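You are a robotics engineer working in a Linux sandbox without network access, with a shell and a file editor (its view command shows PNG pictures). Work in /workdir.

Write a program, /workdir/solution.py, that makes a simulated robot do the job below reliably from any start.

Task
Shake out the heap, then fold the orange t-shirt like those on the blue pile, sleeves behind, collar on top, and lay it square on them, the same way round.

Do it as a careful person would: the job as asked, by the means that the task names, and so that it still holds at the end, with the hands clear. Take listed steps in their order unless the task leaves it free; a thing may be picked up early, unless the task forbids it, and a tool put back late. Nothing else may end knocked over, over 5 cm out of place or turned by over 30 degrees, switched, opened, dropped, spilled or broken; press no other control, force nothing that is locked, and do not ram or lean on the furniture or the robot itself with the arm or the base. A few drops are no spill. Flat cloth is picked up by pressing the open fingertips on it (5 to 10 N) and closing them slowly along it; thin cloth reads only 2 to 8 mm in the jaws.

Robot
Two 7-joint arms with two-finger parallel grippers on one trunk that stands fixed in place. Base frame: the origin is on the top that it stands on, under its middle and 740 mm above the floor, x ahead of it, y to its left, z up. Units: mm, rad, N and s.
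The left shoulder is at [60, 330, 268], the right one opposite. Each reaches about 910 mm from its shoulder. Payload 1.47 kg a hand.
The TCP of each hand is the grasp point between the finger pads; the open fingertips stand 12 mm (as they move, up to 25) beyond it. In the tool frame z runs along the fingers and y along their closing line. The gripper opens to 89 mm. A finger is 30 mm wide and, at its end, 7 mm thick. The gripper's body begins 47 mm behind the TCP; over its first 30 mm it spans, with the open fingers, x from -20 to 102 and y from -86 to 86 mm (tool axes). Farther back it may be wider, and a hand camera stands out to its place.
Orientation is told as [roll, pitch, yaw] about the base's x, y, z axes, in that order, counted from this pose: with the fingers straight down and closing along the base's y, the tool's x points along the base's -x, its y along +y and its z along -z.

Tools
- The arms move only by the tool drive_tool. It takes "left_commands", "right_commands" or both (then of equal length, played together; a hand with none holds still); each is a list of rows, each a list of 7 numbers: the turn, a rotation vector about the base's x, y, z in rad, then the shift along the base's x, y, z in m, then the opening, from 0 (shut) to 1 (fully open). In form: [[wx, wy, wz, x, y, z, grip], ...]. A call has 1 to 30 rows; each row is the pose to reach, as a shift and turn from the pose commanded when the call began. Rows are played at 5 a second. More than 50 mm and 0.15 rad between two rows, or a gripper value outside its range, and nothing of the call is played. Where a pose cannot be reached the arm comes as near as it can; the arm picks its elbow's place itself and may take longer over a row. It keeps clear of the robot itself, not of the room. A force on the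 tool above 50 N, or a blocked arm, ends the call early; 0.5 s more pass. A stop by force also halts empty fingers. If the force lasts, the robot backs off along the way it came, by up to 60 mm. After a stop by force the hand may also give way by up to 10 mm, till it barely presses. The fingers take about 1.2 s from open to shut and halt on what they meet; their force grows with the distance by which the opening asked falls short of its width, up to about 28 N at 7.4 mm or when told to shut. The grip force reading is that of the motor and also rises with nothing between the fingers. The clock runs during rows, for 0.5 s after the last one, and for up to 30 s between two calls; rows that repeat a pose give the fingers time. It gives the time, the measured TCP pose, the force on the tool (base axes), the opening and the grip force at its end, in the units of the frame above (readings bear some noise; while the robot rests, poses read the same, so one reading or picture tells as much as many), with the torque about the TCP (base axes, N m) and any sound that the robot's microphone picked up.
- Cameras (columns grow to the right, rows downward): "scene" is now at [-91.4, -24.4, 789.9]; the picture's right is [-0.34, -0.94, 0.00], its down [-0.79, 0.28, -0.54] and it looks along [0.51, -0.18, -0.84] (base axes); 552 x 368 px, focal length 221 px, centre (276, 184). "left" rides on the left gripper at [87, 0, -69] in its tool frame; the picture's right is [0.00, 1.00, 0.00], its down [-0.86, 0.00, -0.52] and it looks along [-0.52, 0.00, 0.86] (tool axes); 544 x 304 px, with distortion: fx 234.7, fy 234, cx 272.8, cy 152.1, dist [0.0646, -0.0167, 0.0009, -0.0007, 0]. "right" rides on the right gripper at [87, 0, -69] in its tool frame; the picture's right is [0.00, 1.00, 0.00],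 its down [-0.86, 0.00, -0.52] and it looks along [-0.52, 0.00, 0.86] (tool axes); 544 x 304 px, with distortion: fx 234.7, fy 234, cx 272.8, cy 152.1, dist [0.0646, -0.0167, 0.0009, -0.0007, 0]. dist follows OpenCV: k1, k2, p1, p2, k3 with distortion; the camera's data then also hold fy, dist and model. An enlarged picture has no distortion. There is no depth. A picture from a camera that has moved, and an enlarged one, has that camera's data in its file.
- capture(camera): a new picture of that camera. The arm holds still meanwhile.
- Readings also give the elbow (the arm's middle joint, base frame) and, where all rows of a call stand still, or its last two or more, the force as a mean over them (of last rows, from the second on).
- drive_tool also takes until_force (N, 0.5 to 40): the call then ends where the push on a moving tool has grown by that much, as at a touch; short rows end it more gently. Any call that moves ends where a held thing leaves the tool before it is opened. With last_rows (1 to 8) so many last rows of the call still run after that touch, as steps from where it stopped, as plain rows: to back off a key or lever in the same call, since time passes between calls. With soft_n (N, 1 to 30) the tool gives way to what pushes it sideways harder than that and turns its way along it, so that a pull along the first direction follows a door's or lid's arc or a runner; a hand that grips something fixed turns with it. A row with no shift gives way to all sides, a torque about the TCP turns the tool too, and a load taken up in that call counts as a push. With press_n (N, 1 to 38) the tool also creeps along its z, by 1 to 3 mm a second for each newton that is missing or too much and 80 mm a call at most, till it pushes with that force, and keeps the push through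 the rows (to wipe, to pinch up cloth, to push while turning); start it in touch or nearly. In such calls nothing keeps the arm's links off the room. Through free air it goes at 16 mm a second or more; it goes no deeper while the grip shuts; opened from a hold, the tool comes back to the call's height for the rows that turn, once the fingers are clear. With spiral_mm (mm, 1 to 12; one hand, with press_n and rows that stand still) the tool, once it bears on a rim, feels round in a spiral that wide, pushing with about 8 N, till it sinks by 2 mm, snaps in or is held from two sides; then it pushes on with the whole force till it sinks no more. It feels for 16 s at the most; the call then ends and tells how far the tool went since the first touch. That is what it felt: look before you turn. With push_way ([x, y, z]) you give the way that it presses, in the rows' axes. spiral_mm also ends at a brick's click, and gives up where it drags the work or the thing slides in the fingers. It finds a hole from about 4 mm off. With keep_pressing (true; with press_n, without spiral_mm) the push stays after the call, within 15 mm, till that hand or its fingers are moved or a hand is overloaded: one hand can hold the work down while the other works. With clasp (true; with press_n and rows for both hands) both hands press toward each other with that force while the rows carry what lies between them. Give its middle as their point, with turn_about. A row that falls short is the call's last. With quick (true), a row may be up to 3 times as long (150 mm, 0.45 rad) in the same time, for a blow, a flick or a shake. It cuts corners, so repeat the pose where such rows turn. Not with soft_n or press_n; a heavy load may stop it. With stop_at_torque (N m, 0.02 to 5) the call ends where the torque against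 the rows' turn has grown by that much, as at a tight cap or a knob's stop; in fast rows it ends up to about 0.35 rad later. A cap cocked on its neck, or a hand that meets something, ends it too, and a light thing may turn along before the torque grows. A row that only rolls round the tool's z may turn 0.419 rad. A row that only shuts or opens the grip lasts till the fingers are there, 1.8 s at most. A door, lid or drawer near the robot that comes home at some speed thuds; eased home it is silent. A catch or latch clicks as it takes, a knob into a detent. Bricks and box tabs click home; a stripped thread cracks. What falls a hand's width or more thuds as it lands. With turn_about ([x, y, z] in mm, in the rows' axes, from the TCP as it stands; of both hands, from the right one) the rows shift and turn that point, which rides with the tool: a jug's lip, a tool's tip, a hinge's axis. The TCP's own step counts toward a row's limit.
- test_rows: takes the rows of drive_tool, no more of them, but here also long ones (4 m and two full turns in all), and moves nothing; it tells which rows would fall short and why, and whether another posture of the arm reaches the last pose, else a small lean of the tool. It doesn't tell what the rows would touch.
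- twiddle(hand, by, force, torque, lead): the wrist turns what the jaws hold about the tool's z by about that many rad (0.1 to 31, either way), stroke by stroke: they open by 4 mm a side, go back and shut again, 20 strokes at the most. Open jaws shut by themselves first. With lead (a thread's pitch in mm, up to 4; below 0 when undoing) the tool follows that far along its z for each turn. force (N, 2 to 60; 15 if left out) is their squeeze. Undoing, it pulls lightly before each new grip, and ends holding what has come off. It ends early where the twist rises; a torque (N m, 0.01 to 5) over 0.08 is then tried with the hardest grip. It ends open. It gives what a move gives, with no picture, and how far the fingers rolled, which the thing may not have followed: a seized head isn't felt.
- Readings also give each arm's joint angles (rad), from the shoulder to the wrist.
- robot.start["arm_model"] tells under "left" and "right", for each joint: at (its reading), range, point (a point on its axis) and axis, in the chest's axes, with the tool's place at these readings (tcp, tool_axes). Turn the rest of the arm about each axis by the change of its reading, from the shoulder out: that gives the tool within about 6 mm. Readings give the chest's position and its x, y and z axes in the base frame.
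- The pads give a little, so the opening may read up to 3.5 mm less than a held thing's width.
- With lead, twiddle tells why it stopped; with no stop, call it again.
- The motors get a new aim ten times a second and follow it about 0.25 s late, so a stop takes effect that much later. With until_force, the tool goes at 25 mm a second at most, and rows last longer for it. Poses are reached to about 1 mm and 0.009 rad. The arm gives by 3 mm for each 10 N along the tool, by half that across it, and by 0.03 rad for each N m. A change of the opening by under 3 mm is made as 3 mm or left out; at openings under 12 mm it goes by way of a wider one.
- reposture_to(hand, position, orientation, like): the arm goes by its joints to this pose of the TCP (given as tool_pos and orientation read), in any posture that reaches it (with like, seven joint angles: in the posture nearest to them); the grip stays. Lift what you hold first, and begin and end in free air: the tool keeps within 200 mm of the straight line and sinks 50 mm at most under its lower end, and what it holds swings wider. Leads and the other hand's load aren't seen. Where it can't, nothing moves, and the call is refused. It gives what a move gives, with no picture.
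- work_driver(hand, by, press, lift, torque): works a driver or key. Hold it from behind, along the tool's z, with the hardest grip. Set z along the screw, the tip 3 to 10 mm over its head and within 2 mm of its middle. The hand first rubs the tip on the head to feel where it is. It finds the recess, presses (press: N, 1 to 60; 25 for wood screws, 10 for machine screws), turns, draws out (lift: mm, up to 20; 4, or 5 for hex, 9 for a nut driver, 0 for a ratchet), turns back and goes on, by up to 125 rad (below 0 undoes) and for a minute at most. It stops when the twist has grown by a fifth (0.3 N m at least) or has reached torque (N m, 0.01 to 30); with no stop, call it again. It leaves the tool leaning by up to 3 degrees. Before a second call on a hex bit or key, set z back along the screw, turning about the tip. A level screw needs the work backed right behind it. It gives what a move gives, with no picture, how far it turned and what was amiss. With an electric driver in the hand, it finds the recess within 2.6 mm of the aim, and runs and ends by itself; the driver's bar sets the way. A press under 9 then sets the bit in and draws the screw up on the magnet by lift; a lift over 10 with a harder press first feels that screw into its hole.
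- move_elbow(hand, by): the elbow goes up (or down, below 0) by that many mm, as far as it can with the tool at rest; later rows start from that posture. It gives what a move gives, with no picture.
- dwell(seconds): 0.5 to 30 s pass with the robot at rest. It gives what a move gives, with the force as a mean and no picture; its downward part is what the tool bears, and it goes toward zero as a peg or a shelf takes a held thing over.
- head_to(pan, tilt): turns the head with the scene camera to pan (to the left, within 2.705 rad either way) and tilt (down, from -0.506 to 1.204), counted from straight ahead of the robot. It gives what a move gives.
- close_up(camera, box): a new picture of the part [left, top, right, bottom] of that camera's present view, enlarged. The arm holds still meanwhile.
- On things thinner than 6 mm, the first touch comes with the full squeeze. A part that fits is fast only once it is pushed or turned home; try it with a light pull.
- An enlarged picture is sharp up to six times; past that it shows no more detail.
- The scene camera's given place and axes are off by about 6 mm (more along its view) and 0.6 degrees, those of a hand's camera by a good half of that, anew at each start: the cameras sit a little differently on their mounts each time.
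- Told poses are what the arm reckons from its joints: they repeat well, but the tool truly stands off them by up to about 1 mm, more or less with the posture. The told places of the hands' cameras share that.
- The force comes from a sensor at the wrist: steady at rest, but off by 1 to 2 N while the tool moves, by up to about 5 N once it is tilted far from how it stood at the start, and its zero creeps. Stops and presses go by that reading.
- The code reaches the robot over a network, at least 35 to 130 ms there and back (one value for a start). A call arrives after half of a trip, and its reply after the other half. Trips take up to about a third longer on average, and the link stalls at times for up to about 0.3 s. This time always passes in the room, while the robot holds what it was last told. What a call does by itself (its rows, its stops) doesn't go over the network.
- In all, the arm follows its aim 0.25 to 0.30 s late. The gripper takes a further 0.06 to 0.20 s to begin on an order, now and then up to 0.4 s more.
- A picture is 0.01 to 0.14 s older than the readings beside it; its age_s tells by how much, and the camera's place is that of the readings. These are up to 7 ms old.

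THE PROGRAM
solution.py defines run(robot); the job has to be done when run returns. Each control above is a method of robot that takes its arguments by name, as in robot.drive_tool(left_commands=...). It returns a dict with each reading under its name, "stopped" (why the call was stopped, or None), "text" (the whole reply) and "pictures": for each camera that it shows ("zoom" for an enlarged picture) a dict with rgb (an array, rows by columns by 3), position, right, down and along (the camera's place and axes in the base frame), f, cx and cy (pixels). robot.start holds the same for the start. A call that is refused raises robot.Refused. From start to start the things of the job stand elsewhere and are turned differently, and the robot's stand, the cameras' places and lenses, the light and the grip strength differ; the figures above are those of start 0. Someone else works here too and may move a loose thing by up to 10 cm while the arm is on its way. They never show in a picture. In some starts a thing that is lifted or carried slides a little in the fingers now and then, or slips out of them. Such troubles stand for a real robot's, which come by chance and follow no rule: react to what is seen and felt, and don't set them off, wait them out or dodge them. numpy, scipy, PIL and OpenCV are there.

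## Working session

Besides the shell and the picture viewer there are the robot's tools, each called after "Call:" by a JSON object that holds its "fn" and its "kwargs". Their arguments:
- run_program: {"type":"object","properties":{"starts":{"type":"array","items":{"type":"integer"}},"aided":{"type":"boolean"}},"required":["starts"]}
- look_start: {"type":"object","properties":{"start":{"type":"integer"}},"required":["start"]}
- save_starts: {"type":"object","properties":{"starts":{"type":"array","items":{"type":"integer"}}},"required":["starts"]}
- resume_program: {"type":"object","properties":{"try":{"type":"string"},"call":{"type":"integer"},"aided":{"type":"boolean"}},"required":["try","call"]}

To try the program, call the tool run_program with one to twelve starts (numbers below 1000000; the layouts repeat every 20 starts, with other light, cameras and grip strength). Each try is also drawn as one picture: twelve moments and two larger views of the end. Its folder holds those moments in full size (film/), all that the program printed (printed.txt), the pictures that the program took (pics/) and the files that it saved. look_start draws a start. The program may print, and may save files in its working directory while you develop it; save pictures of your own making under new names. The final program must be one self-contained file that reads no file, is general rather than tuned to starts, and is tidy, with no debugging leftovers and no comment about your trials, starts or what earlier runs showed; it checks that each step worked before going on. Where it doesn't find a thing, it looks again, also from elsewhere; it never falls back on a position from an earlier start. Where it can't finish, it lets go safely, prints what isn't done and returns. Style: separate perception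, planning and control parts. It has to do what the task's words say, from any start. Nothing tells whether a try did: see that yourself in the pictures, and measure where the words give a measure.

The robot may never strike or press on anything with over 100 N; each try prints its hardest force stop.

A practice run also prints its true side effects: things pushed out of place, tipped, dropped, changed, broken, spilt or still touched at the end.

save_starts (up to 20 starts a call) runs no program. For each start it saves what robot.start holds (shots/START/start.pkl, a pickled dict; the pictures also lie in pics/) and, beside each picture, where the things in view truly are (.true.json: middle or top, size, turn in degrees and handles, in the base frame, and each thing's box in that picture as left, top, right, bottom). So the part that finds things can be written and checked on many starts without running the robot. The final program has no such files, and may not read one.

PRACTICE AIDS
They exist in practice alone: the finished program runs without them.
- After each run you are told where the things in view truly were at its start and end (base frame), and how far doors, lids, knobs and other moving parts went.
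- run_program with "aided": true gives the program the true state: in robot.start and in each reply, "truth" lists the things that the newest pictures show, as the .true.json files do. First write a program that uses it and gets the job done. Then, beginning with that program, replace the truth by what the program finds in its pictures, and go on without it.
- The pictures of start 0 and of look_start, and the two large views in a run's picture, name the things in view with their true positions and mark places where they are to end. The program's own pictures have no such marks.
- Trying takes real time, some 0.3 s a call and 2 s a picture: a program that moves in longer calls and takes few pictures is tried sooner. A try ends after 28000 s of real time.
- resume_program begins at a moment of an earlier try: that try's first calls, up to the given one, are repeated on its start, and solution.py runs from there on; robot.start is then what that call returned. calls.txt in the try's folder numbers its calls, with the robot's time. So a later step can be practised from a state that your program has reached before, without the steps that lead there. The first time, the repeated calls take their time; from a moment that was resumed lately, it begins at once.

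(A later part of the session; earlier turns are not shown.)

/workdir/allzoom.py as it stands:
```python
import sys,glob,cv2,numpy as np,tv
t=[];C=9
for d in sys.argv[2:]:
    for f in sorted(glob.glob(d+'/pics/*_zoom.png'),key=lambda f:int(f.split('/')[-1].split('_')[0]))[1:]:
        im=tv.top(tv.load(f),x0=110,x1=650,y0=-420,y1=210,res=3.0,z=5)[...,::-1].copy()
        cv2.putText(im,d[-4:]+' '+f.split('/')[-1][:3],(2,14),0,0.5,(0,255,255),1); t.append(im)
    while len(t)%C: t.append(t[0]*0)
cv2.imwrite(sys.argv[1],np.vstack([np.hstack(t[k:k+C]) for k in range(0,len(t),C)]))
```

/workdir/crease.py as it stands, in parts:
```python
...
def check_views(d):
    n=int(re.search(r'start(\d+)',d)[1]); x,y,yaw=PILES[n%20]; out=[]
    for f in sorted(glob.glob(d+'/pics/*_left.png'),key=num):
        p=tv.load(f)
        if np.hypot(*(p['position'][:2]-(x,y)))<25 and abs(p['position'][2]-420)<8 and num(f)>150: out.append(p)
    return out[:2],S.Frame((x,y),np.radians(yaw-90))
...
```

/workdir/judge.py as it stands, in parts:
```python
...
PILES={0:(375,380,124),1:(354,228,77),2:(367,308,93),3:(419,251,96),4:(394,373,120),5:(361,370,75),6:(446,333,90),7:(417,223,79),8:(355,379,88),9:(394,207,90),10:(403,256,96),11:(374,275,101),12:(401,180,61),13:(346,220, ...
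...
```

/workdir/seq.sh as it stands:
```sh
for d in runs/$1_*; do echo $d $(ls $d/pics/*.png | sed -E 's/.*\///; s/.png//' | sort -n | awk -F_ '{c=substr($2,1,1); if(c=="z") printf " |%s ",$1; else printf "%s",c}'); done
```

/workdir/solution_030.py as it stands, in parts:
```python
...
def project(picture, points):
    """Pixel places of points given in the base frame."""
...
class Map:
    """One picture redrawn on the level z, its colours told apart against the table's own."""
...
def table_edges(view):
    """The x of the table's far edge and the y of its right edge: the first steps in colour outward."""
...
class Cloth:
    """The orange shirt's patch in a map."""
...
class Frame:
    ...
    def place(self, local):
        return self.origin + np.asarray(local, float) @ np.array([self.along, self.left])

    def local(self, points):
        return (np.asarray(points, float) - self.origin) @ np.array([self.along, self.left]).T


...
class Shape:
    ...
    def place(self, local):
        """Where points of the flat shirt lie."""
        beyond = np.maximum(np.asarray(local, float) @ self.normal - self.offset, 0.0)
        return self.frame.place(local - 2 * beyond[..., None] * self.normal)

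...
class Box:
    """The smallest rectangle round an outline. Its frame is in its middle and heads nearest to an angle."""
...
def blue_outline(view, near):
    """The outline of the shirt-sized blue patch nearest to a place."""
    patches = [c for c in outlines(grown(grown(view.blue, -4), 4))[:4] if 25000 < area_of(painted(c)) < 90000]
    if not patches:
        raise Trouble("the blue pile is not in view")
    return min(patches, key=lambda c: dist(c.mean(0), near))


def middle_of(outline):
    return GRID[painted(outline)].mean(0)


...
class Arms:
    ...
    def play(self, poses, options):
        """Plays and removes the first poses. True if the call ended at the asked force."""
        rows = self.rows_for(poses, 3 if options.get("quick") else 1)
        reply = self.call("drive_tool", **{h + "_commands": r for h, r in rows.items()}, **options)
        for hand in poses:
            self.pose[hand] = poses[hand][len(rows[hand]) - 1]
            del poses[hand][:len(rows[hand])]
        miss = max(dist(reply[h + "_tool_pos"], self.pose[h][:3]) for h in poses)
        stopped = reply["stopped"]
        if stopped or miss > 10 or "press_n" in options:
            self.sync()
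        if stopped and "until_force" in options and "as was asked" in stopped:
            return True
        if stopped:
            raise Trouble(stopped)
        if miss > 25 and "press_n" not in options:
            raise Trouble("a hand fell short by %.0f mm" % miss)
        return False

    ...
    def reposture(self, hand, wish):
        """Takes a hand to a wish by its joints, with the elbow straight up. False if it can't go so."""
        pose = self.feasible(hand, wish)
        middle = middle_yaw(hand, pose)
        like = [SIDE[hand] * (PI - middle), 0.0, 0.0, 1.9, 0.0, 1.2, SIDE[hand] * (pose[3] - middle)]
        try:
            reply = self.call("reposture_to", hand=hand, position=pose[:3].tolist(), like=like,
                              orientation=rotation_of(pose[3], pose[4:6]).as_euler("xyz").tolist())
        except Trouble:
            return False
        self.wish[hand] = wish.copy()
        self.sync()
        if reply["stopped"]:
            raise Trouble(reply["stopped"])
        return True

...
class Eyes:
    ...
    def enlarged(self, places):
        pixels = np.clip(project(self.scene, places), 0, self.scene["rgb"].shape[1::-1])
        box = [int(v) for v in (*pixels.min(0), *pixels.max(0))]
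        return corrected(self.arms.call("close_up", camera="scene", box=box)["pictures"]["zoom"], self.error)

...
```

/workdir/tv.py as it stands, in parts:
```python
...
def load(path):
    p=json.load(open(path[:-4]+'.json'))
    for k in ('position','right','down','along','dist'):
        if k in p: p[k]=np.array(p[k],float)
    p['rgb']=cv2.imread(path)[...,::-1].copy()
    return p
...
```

```bash
cd /workdir; cmp solution.py solution_030.py && echo same; for d in runs/032_*; do echo $d "$(cat $d/printed.txt)"; done; sh seq.sh 032; python3 judge.py j032.png runs/032_start10{30,45,49,51,20,21,22,23,24,26,28,33}
python3 - <<'EOF'
import numpy as np
exec(open('/workdir/judge.py').read().split('\n')[3])
N={1030:(302,250),1045:(267,386),1049:(279,236),1051:(273,268),1020:(313,331),1021:(254,254),1022:(264,317),1023:(320,260),1024:(303,330),1026:(355,329),1028:(257,378),1033:(242,180)}
for n,p in N.items():
    x,y,a=PILES[n%20]; a=np.radians(a-90); d=np.subtract(p,(x,y))
    print(n,'neck s %.0f lateral %.0f'%(d@[np.cos(a),np.sin(a)],d@[-np.sin(a),np.cos(a)]))
EOF
python3 allzoom.py s12.png runs/032_start1049 runs/032_start1051
```

```text
same
runs/032_start1020 
runs/032_start1021 
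runs/032_start1022 
runs/032_start1023 
runs/032_start1024 
runs/032_start1026 
runs/032_start1028 
runs/032_start1030 
runs/032_start1033 
runs/032_start1045 
runs/032_start1049 
runs/032_start1051 
runs/032_start1020 lrss |007 sllls |022 rlrs |053 lrsslll |090 lrs |113 s |126 s |139 lrs |155 lrs |171 lrs |186 sllllrsll
runs/032_start1021 lrss |007 sllls |023 rlrs |053 lrs |077 lrs |101 s |114 s |127 lrs |143 s |155 lrs |170 lrs |185 sllllrsll
runs/032_start1022 lrss |007 sllls |023 rlrs |053 lrs |077 lrs |101 s |114 s |127 lrs |143 s |155 lrs |170 lrs |185 sllllrsll
runs/032_start1023 lrss |007 sllls |023 rlrs |054 lrs |078 lrs |102 s |115 s |127 lrs |142 s |154 lrs |169 lrs |184 sllllrsll
runs/032_start1024 lrss |007 sllls |023 rlrs |054 lrs |078 lrs |101 s |114 s |127 lrs |143 s |155 lrs |170 lrs |185 sllllrsll
runs/032_start1026 lrss |007 sllls |023 rlrs |055 lrs |079 lrs |102 s |115 s |128 lrs |144 lrs |159 lrs |174 sllllrsll
runs/032_start1028 lrss |007 sllls |023 rlrs |053 lrs |077 lrs |100 s |113 lrs |129 lrs |145 lrs |161 sllllrsll
runs/032_start1030 lrss |007 sllls |023 rlrs |053 lrs |077 lrs |100 lrs |123 lrs |145 s |157 lrs |172 s |184 lrs |199 lrs |214 sllllrsll
runs/032_start1033 lrss |007 sllls |023 rlrs |053 lrs |077 lrs |101 s |114 s |127 lrs |143 s |155 lrs |171 lrs |186 sllllrsll
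runs/032_start1045 lrss |007 sllls |023 rlrs |053 lrs |077 lrs |100 lrs |123 lrs |144 s |156 s |168 lrs |183 lrs |198 lrs |213 sllllrsll
runs/032_start1049 lrss |007 sllls |023 rlrs |054 lrs |078 lrs |101 lrs |123 lrs |145 s |157 s |169 s |181 lrs |196 s |208 lrs |223 s |226 lrs |247 lrs |267 rlrs |291 rlrs |315 lrs |335 lrs |355 lrs |375 lrs |395 rlrs |419 lrs |439 lrs |459 lrs |478 rlrs |501 lrs |521 rlrs |544 lrs |563 lrs |582 lrs |601 lrs |620 lrs |639 lrs |658 lrs |677 rlrs |700 rlrs |723 lrs |742 lrs |761 lrs |780 s |791 s |802 lrs |817 s |828 lrs |842 lrs |856 sllllrsll
runs/032_start1051 lrss |007 sllls |023 rlrs |055 lrs |079 lrs |103 lrs |125 lrs |146 s |158 s |170 lrs |191 lrs |212 s |224 s |236 lrs |251 s |262 lrs |277 lrs |292 sllllrsll
1030 edges beyond pile: collar -3 fold +12 left +8 right +9 | box 206 x 238 turn -0.8 fill 0.90 bulge 8 4 print True
1045 edges beyond pile: collar -7 fold +11 left -2 right +16 | box 203 x 229 turn +2.7 fill 0.88 bulge 7 7 print True
1049 edges beyond pile: collar +7 fold +6 left +17 right +0 | box 200 x 244 turn -6.8 fill 0.88 bulge 14 6 print True
1051 edges beyond pile: collar -6 fold +7 left +2 right +9 | box 200 x 227 turn -2.1 fill 0.87 bulge 6 9 print True
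1020 edges beyond pile: collar -22 fold +22 left -4 right +7 | box 193 x 225 turn +2.0 fill 0.85 bulge 8 8 print True
1021 edges beyond pile: collar -0 fold +9 left +3 right +1 | box 193 x 237 turn +0.6 fill 0.90 bulge 5 5 print True
1022 edges beyond pile: collar -3 fold +8 left +0 right -4 | box 185 x 233 turn -0.7 fill 0.89 bulge 3 8 print True
1023 edges beyond pile: collar -7 fold +7 left +2 right -4 | box 185 x 230 turn -3.7 fill 0.86 bulge 7 10 print True
1024 edges beyond pile: collar -1 fold +11 left -4 right -2 | box 182 x 236 turn +3.1 fill 0.89 bulge 2 9 print True
1026 edges beyond pile: collar -14 fold +13 left -8 right +11 | box 192 x 228 turn +0.0 fill 0.89 bulge 2 8 print True
1028 edges beyond pile: collar -4 fold +9 left -7 right +0 | box 180 x 230 turn +2.0 fill 0.90 bulge 2 5 print True
1033 edges beyond pile: collar +8 fold +15 left +1 right +7 | box 197 x 251 turn +2.0 fill 0.90 bulge 4 7 print True
1030 neck s -101 lateral 5
1045 neck s -95 lateral -9
1049 neck s -115 lateral 29
1051 neck s -100 lateral 12
1020 neck s -79 lateral -6
1021 neck s -103 lateral 3
1022 neck s -102 lateral 14
1023 neck s -98 lateral 19
1024 neck s -100 lateral 8
1026 neck s -91 lateral -4
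1028 neck s -98 lateral -4
1033 neck s -111 lateral 2
```

View /workdir/j032.png

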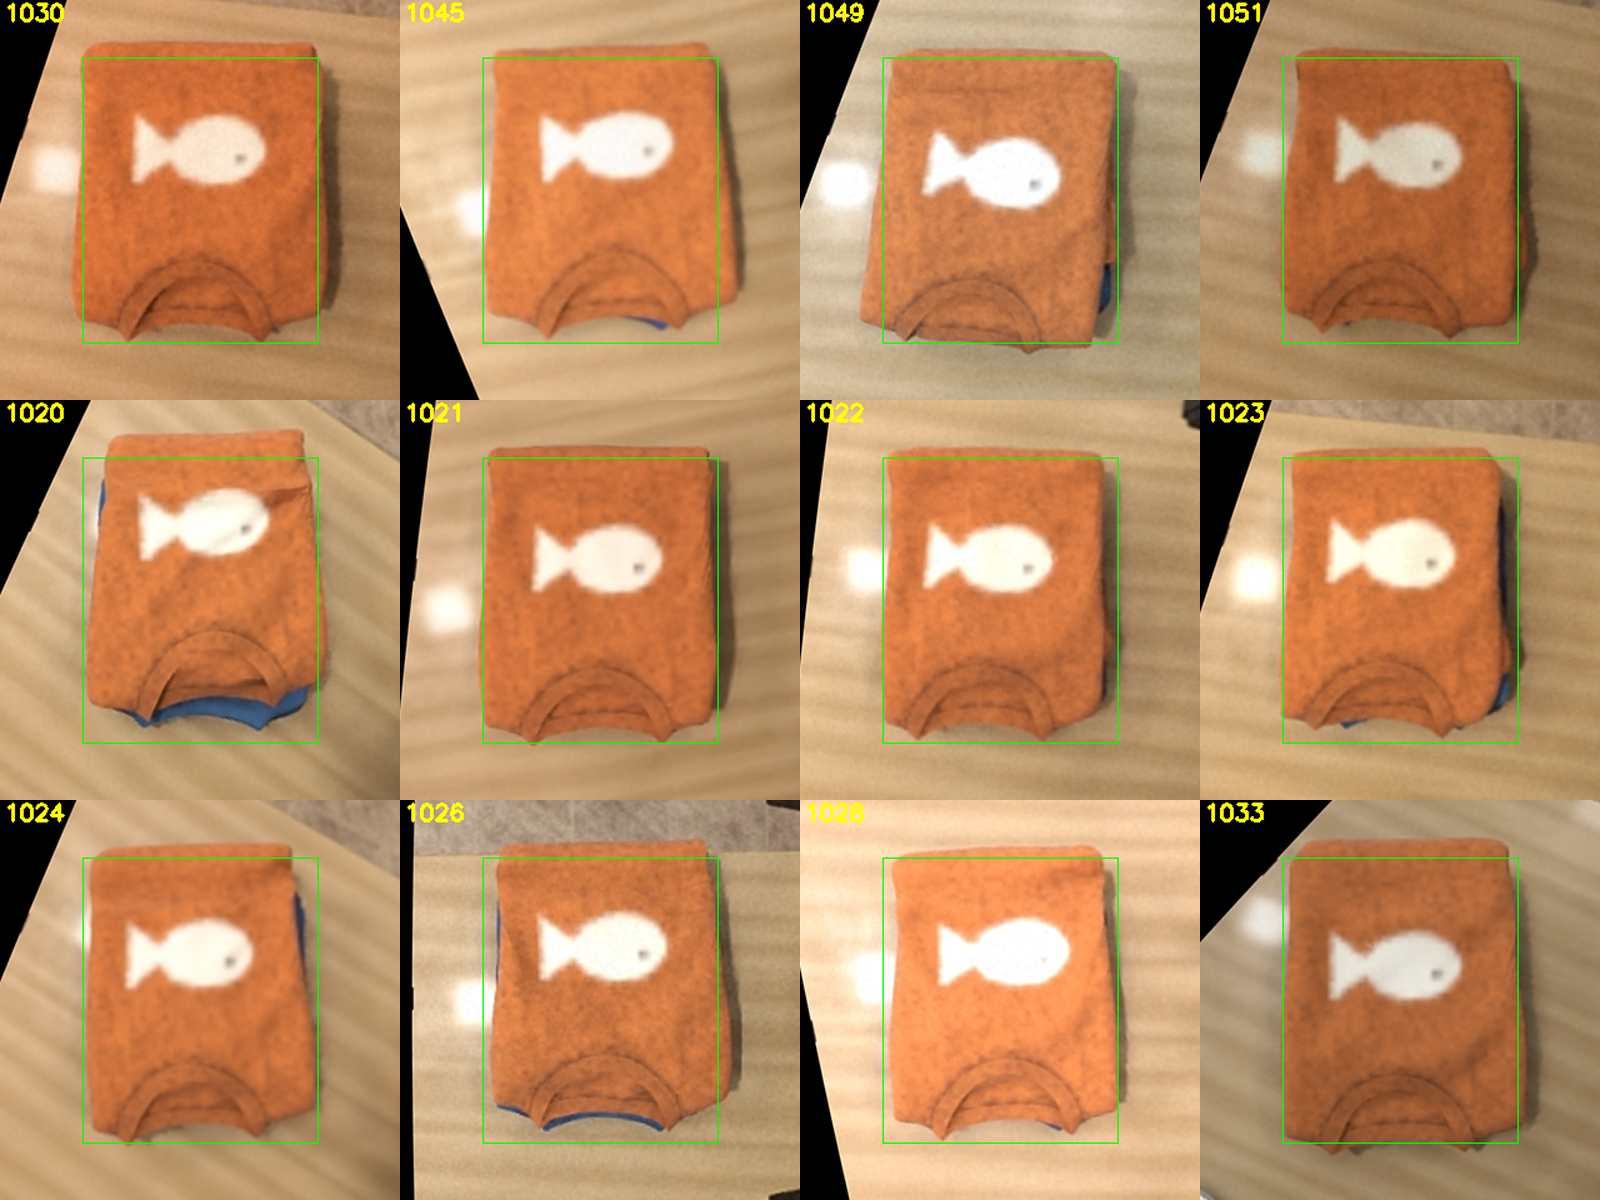

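View /workdir/s12.png

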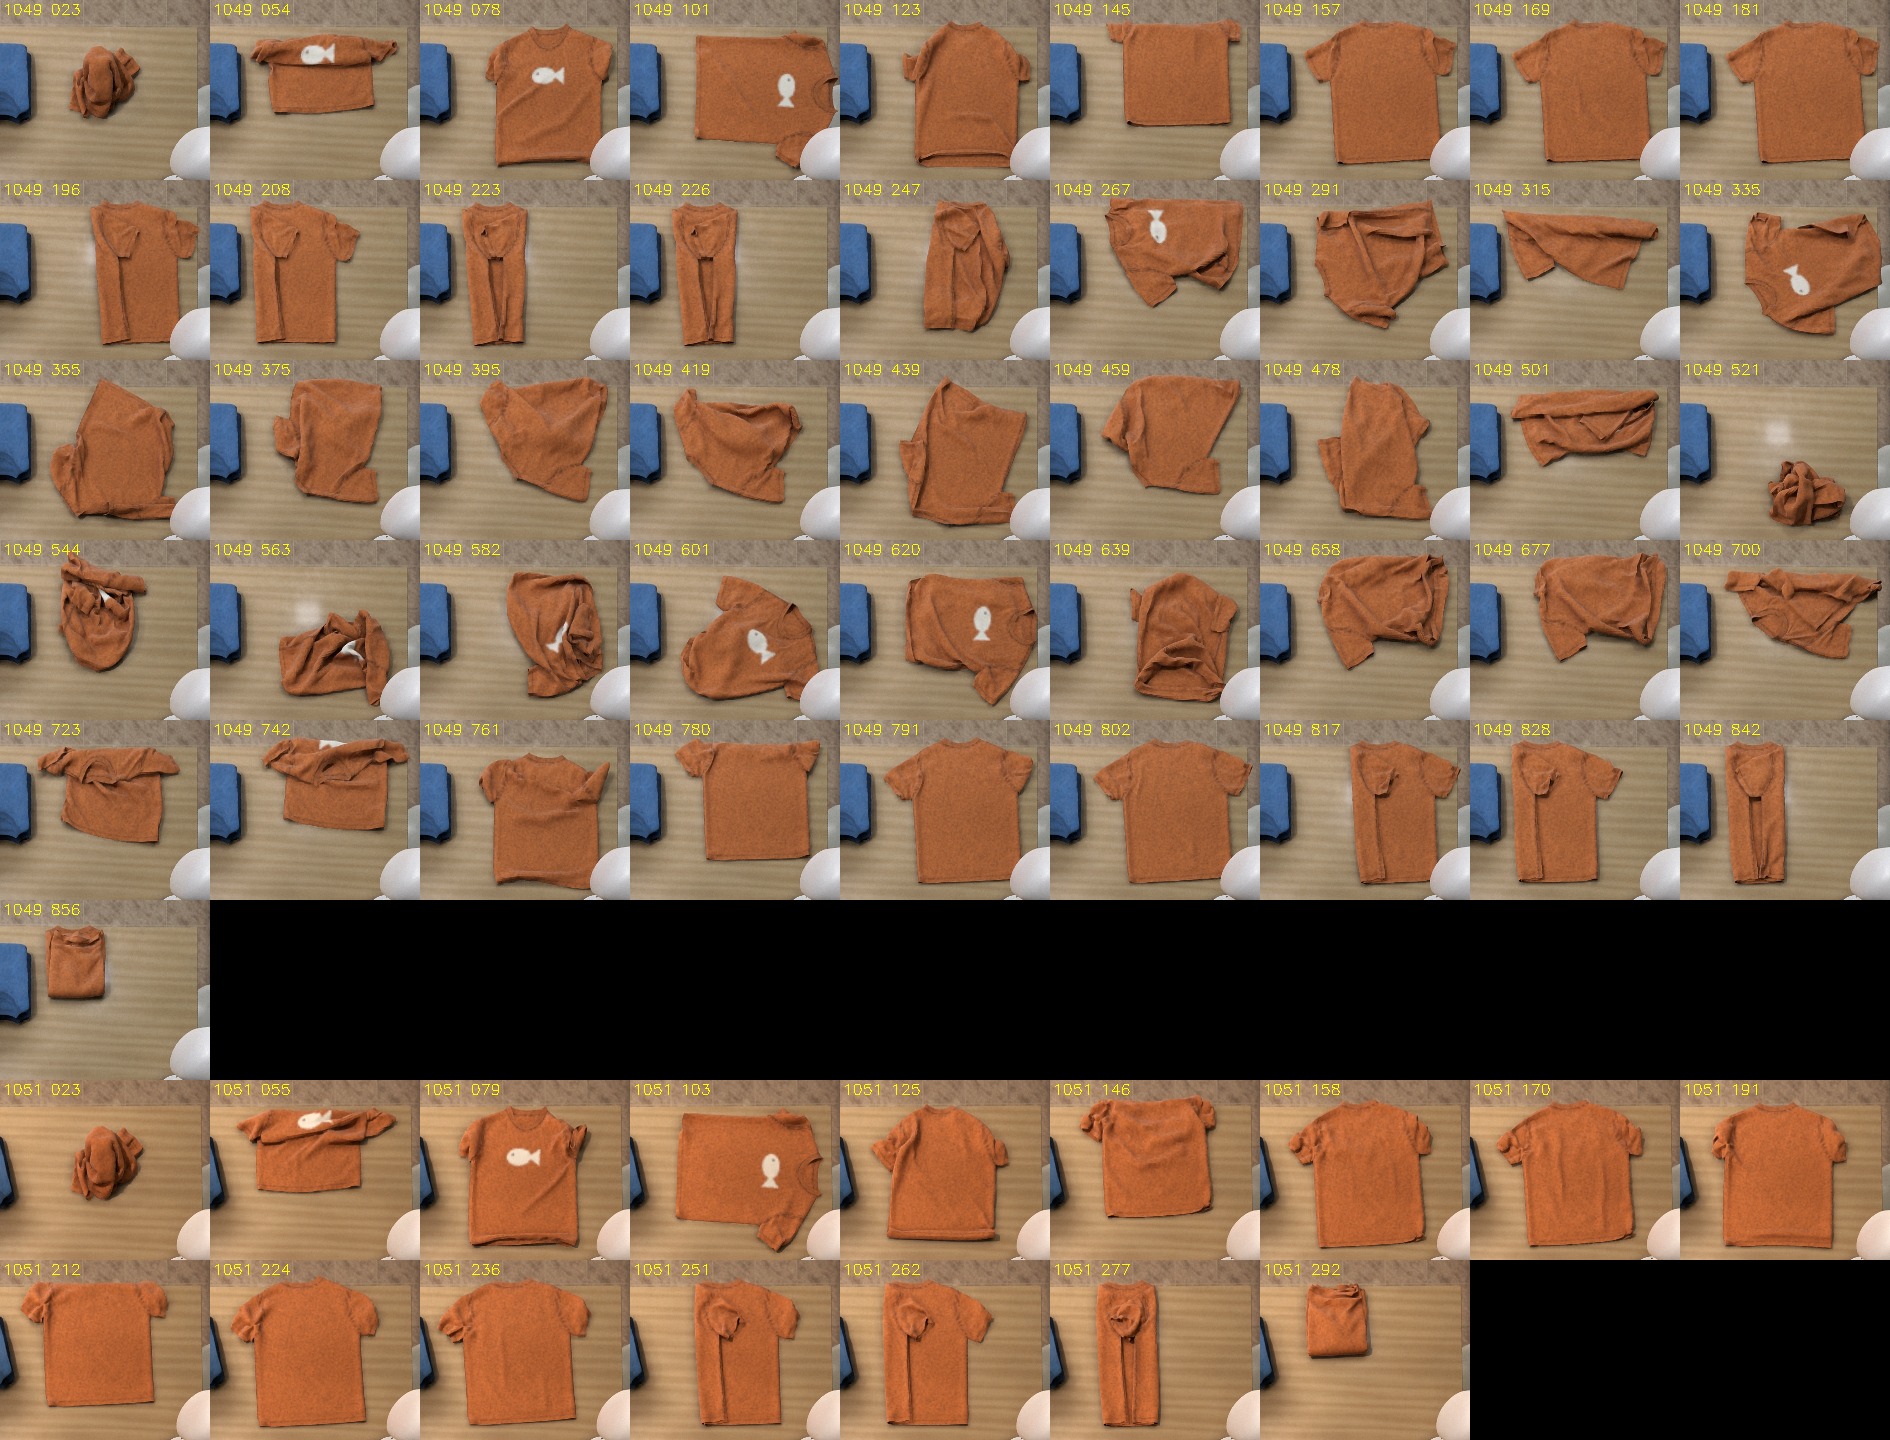

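```bash
cd /workdir && python3 - <<'EOF'
import glob,re,numpy as np,cv2,tv,crease
import solution_030 as S
d='runs/032_start1049'
edges=S.table_edges(S.Map(tv.load(d+'/pics/007_zoom.png'),0))
for n in('223','842'):
    c=S.Cloth(S.Map(tv.load(f'{d}/pics/{n}_zoom.png'),5),edges); b=S.Box(c.outline,0); print(n,'strip',round(b.length),round(b.width),round(b.fill,3))
# call patterns between looks: a lost grip breaks the usual pattern
from collections import Counter
pat=Counter(); where={}
for d in sorted(glob.glob('runs/03[12]_*')):
    s=''.join({'drive_tool':'d','reposture_to':'r','capture':'c','close_up':'|','head_to':'h'}[l.split()[-1]] for l in open(d+'/calls.txt') if l.split()[-1] in('drive_tool','reposture_to','capture','close_up','head_to'))
    for i,seg in enumerate(s.split('|')):
        pat[seg]+=1; where.setdefault(seg,[]).append(f'{d[-4:]}#{i}')
for k,v in pat.most_common(): print(v,k,where[k] if v<6 else '')
# edge offsets along each side, blue outline before against orange outline after
ims=[]
for n in (1049,1020,1023,1033):
    d=f'runs/032_start{n}'; ps,fr=crease.check_views(d); ps=ps[-2:]
    L=[tv.load(f) for f in sorted(glob.glob(d+'/pics/*_left.png'),key=crease.num)[1:4]]
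    bl=[S.blue_outline(S.Map(p,30),fr.origin) for p in L[1:]]
    blue=fr.local(bl[0]+(S.middle_of(bl[1])-S.middle_of(bl[0]))/2)
    cl=[S.Cloth(S.Map(p,55,190),(2000,-2000)) for p in ps]
    o=fr.local(cl[0].outline+(cl[1].middle-cl[0].middle)/2)
    def e(P,ax,v,sg): 
        m=np.abs(P[:,1-ax]-v)<4; return (sg*P[m,ax]).max()
    print(n,'left',[round(e(o,1,s,1)-e(blue,1,s,1)) for s in(-60,0,90)],'right',[round(e(o,1,s,-1)-e(blue,1,s,-1)) for s in(-60,0,90)],
      'fold',[round(e(o,0,b,1)-e(blue,0,b,1)) for b in(60,0,-60)],'collar',[round(e(o,0,b,-1)-e(blue,0,b,-1)) for b in(70,0,-70)])
    a,b=np.meshgrid(160-np.arange(640.)/2,160-np.arange(640.)/2,indexing='ij'); sh=(cl[1].middle-cl[0].middle)/2
    P=fr.place(np.dstack([a,b]))-sh; uv=S.project(ps[0],np.dstack([P,np.full(a.shape,55.)])).astype(np.float32)-.5
    im=cv2.remap(ps[0]['rgb'],uv[...,0],uv[...,1],cv2.INTER_CUBIC)[...,::-1].copy()
    cv2.polylines(im,[np.round(320-2*blue[:,::-1]).astype(np.int32)],True,(0,255,0),1); cv2.putText(im,str(n),(4,24),0,0.9,(0,255,255),2); ims.append(im[:,80:560] if 0 else im)
cv2.imwrite('s13.png',np.vstack([np.hstack(ims[:2]),np.hstack(ims[2:])]))
EOF
```

```text
223 strip 428 195 0.849
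842 strip 426 178 0.92
92 rrdccdddddddddrrdc 
74 rrdccddddrrdc 
72 rrddddrrdc 
31 rdcrrdccddddddddddrrdc 
24 rrdhc 
24 crdcrdcrdcrdc 
24 crdcrdcrdcrrdccdddcdddrrdrdcrdcrd 
2 rrdccdddddddddrrdccrdcrdcrdcrd ['1019#7', '1020#3']
1 dc ['1049#13']
1049 left [19, 11, 3] right [-9, -1, 3] fold [11, 9, 9] collar [13, 15, 15]
1020 left [2, -2, -6] right [8, 9, 5] fold [23, 21, 28] collar [-6, -20, -22]
1023 left [9, 5, 3] right [-4, -9, -2] fold [15, 12, 16] collar [8, 0, -6]
1033 left [5, 3, 0] right [10, 7, 7] fold [20, 17, 19] collar [18, 13, 10]
```

View /workdir/s13.png

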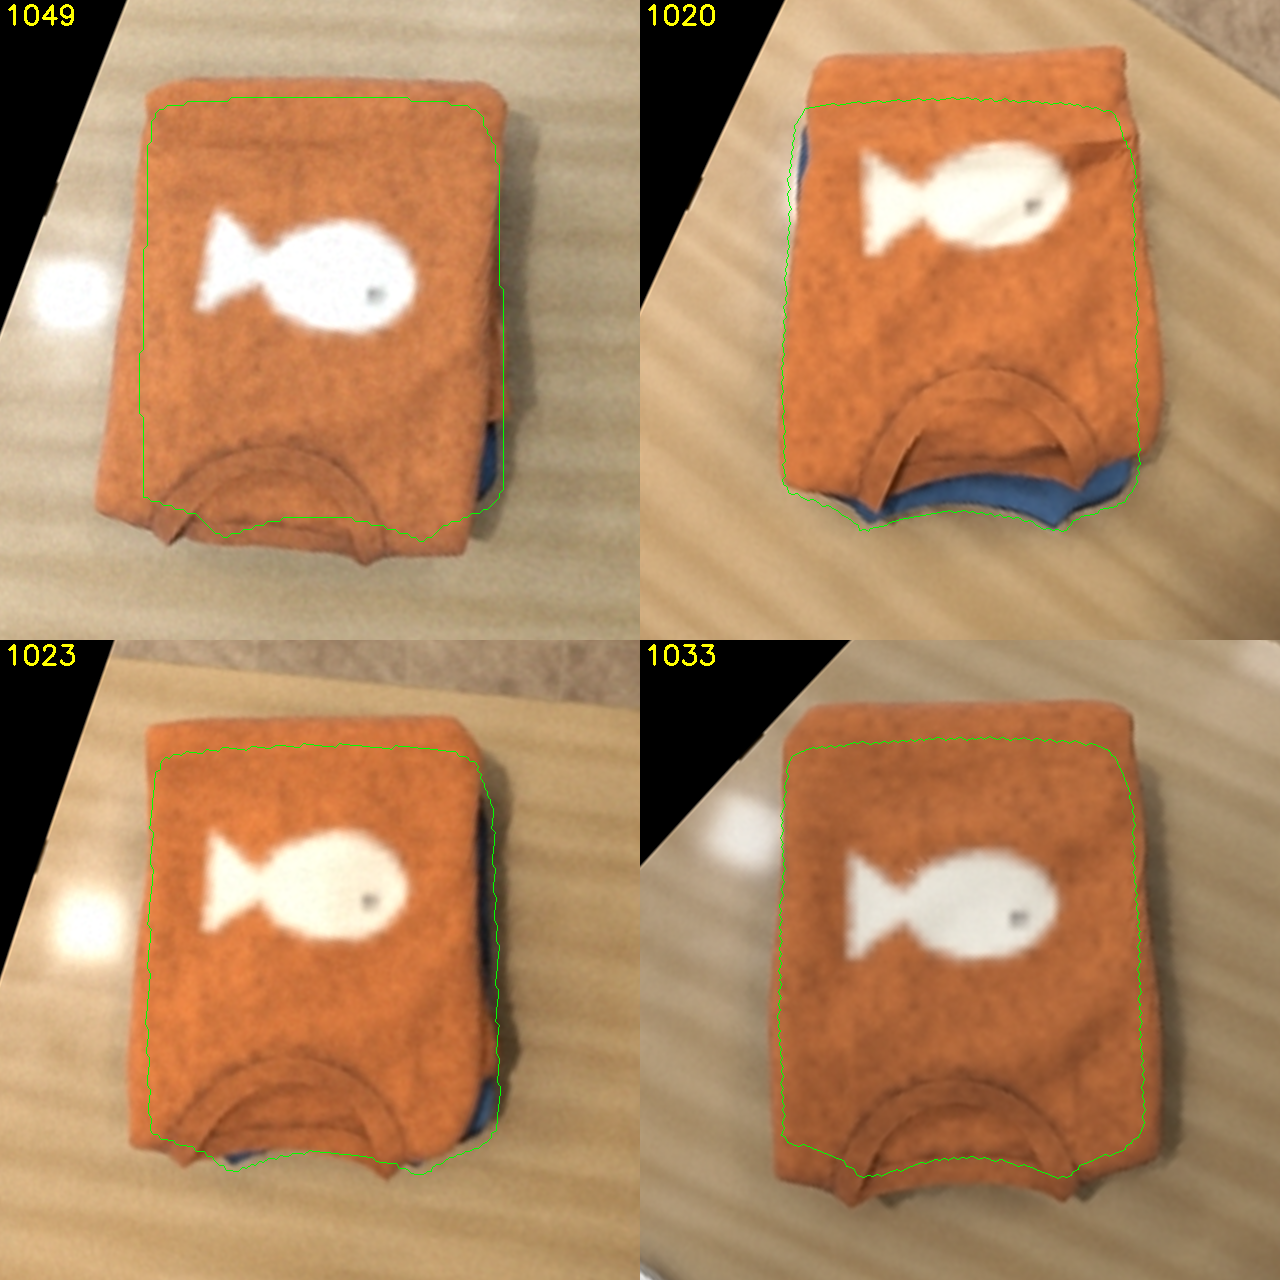

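```bash
cd /workdir && cmp solution.py runs/032_start1033/solution.py && cmp solution.py runs/031_start1012/solution.py && echo "file is the one that was tried"; python3 -c "import ast;ast.parse(open('solution.py').read())"; grep -nE "DBG|truth|open\(|imwrite|pickle|import os|sleep" solution.py; grep -n "print(" solution.py | grep -v shows_print; grep -n "#" solution.py | grep -v -- "-----"
```

```text
file is the one that was tried
1367:            print("Not done: %s." % reason)
1396:    print("Not done: the shirt is not folded on the pile (%s)." % reason)
52:# Perception: pictures are redrawn as maps seen from straight above, in cells of CELL mm.
60:# A flat t-shirt: along it from the hem, and to the left of its middle.
133:    WOOD = (0.2, 4.85, -0.32)        # log of red over green, of green, and of blue over green
456:# Planning: where to pinch, and where to take what is pinched.
693:# Control
697:TIP = 24.0                       # fingertips beyond the TCP when half shut or shut
699:YAW_PLAY = 2.85                  # how far the wrist rolls from its middle
```

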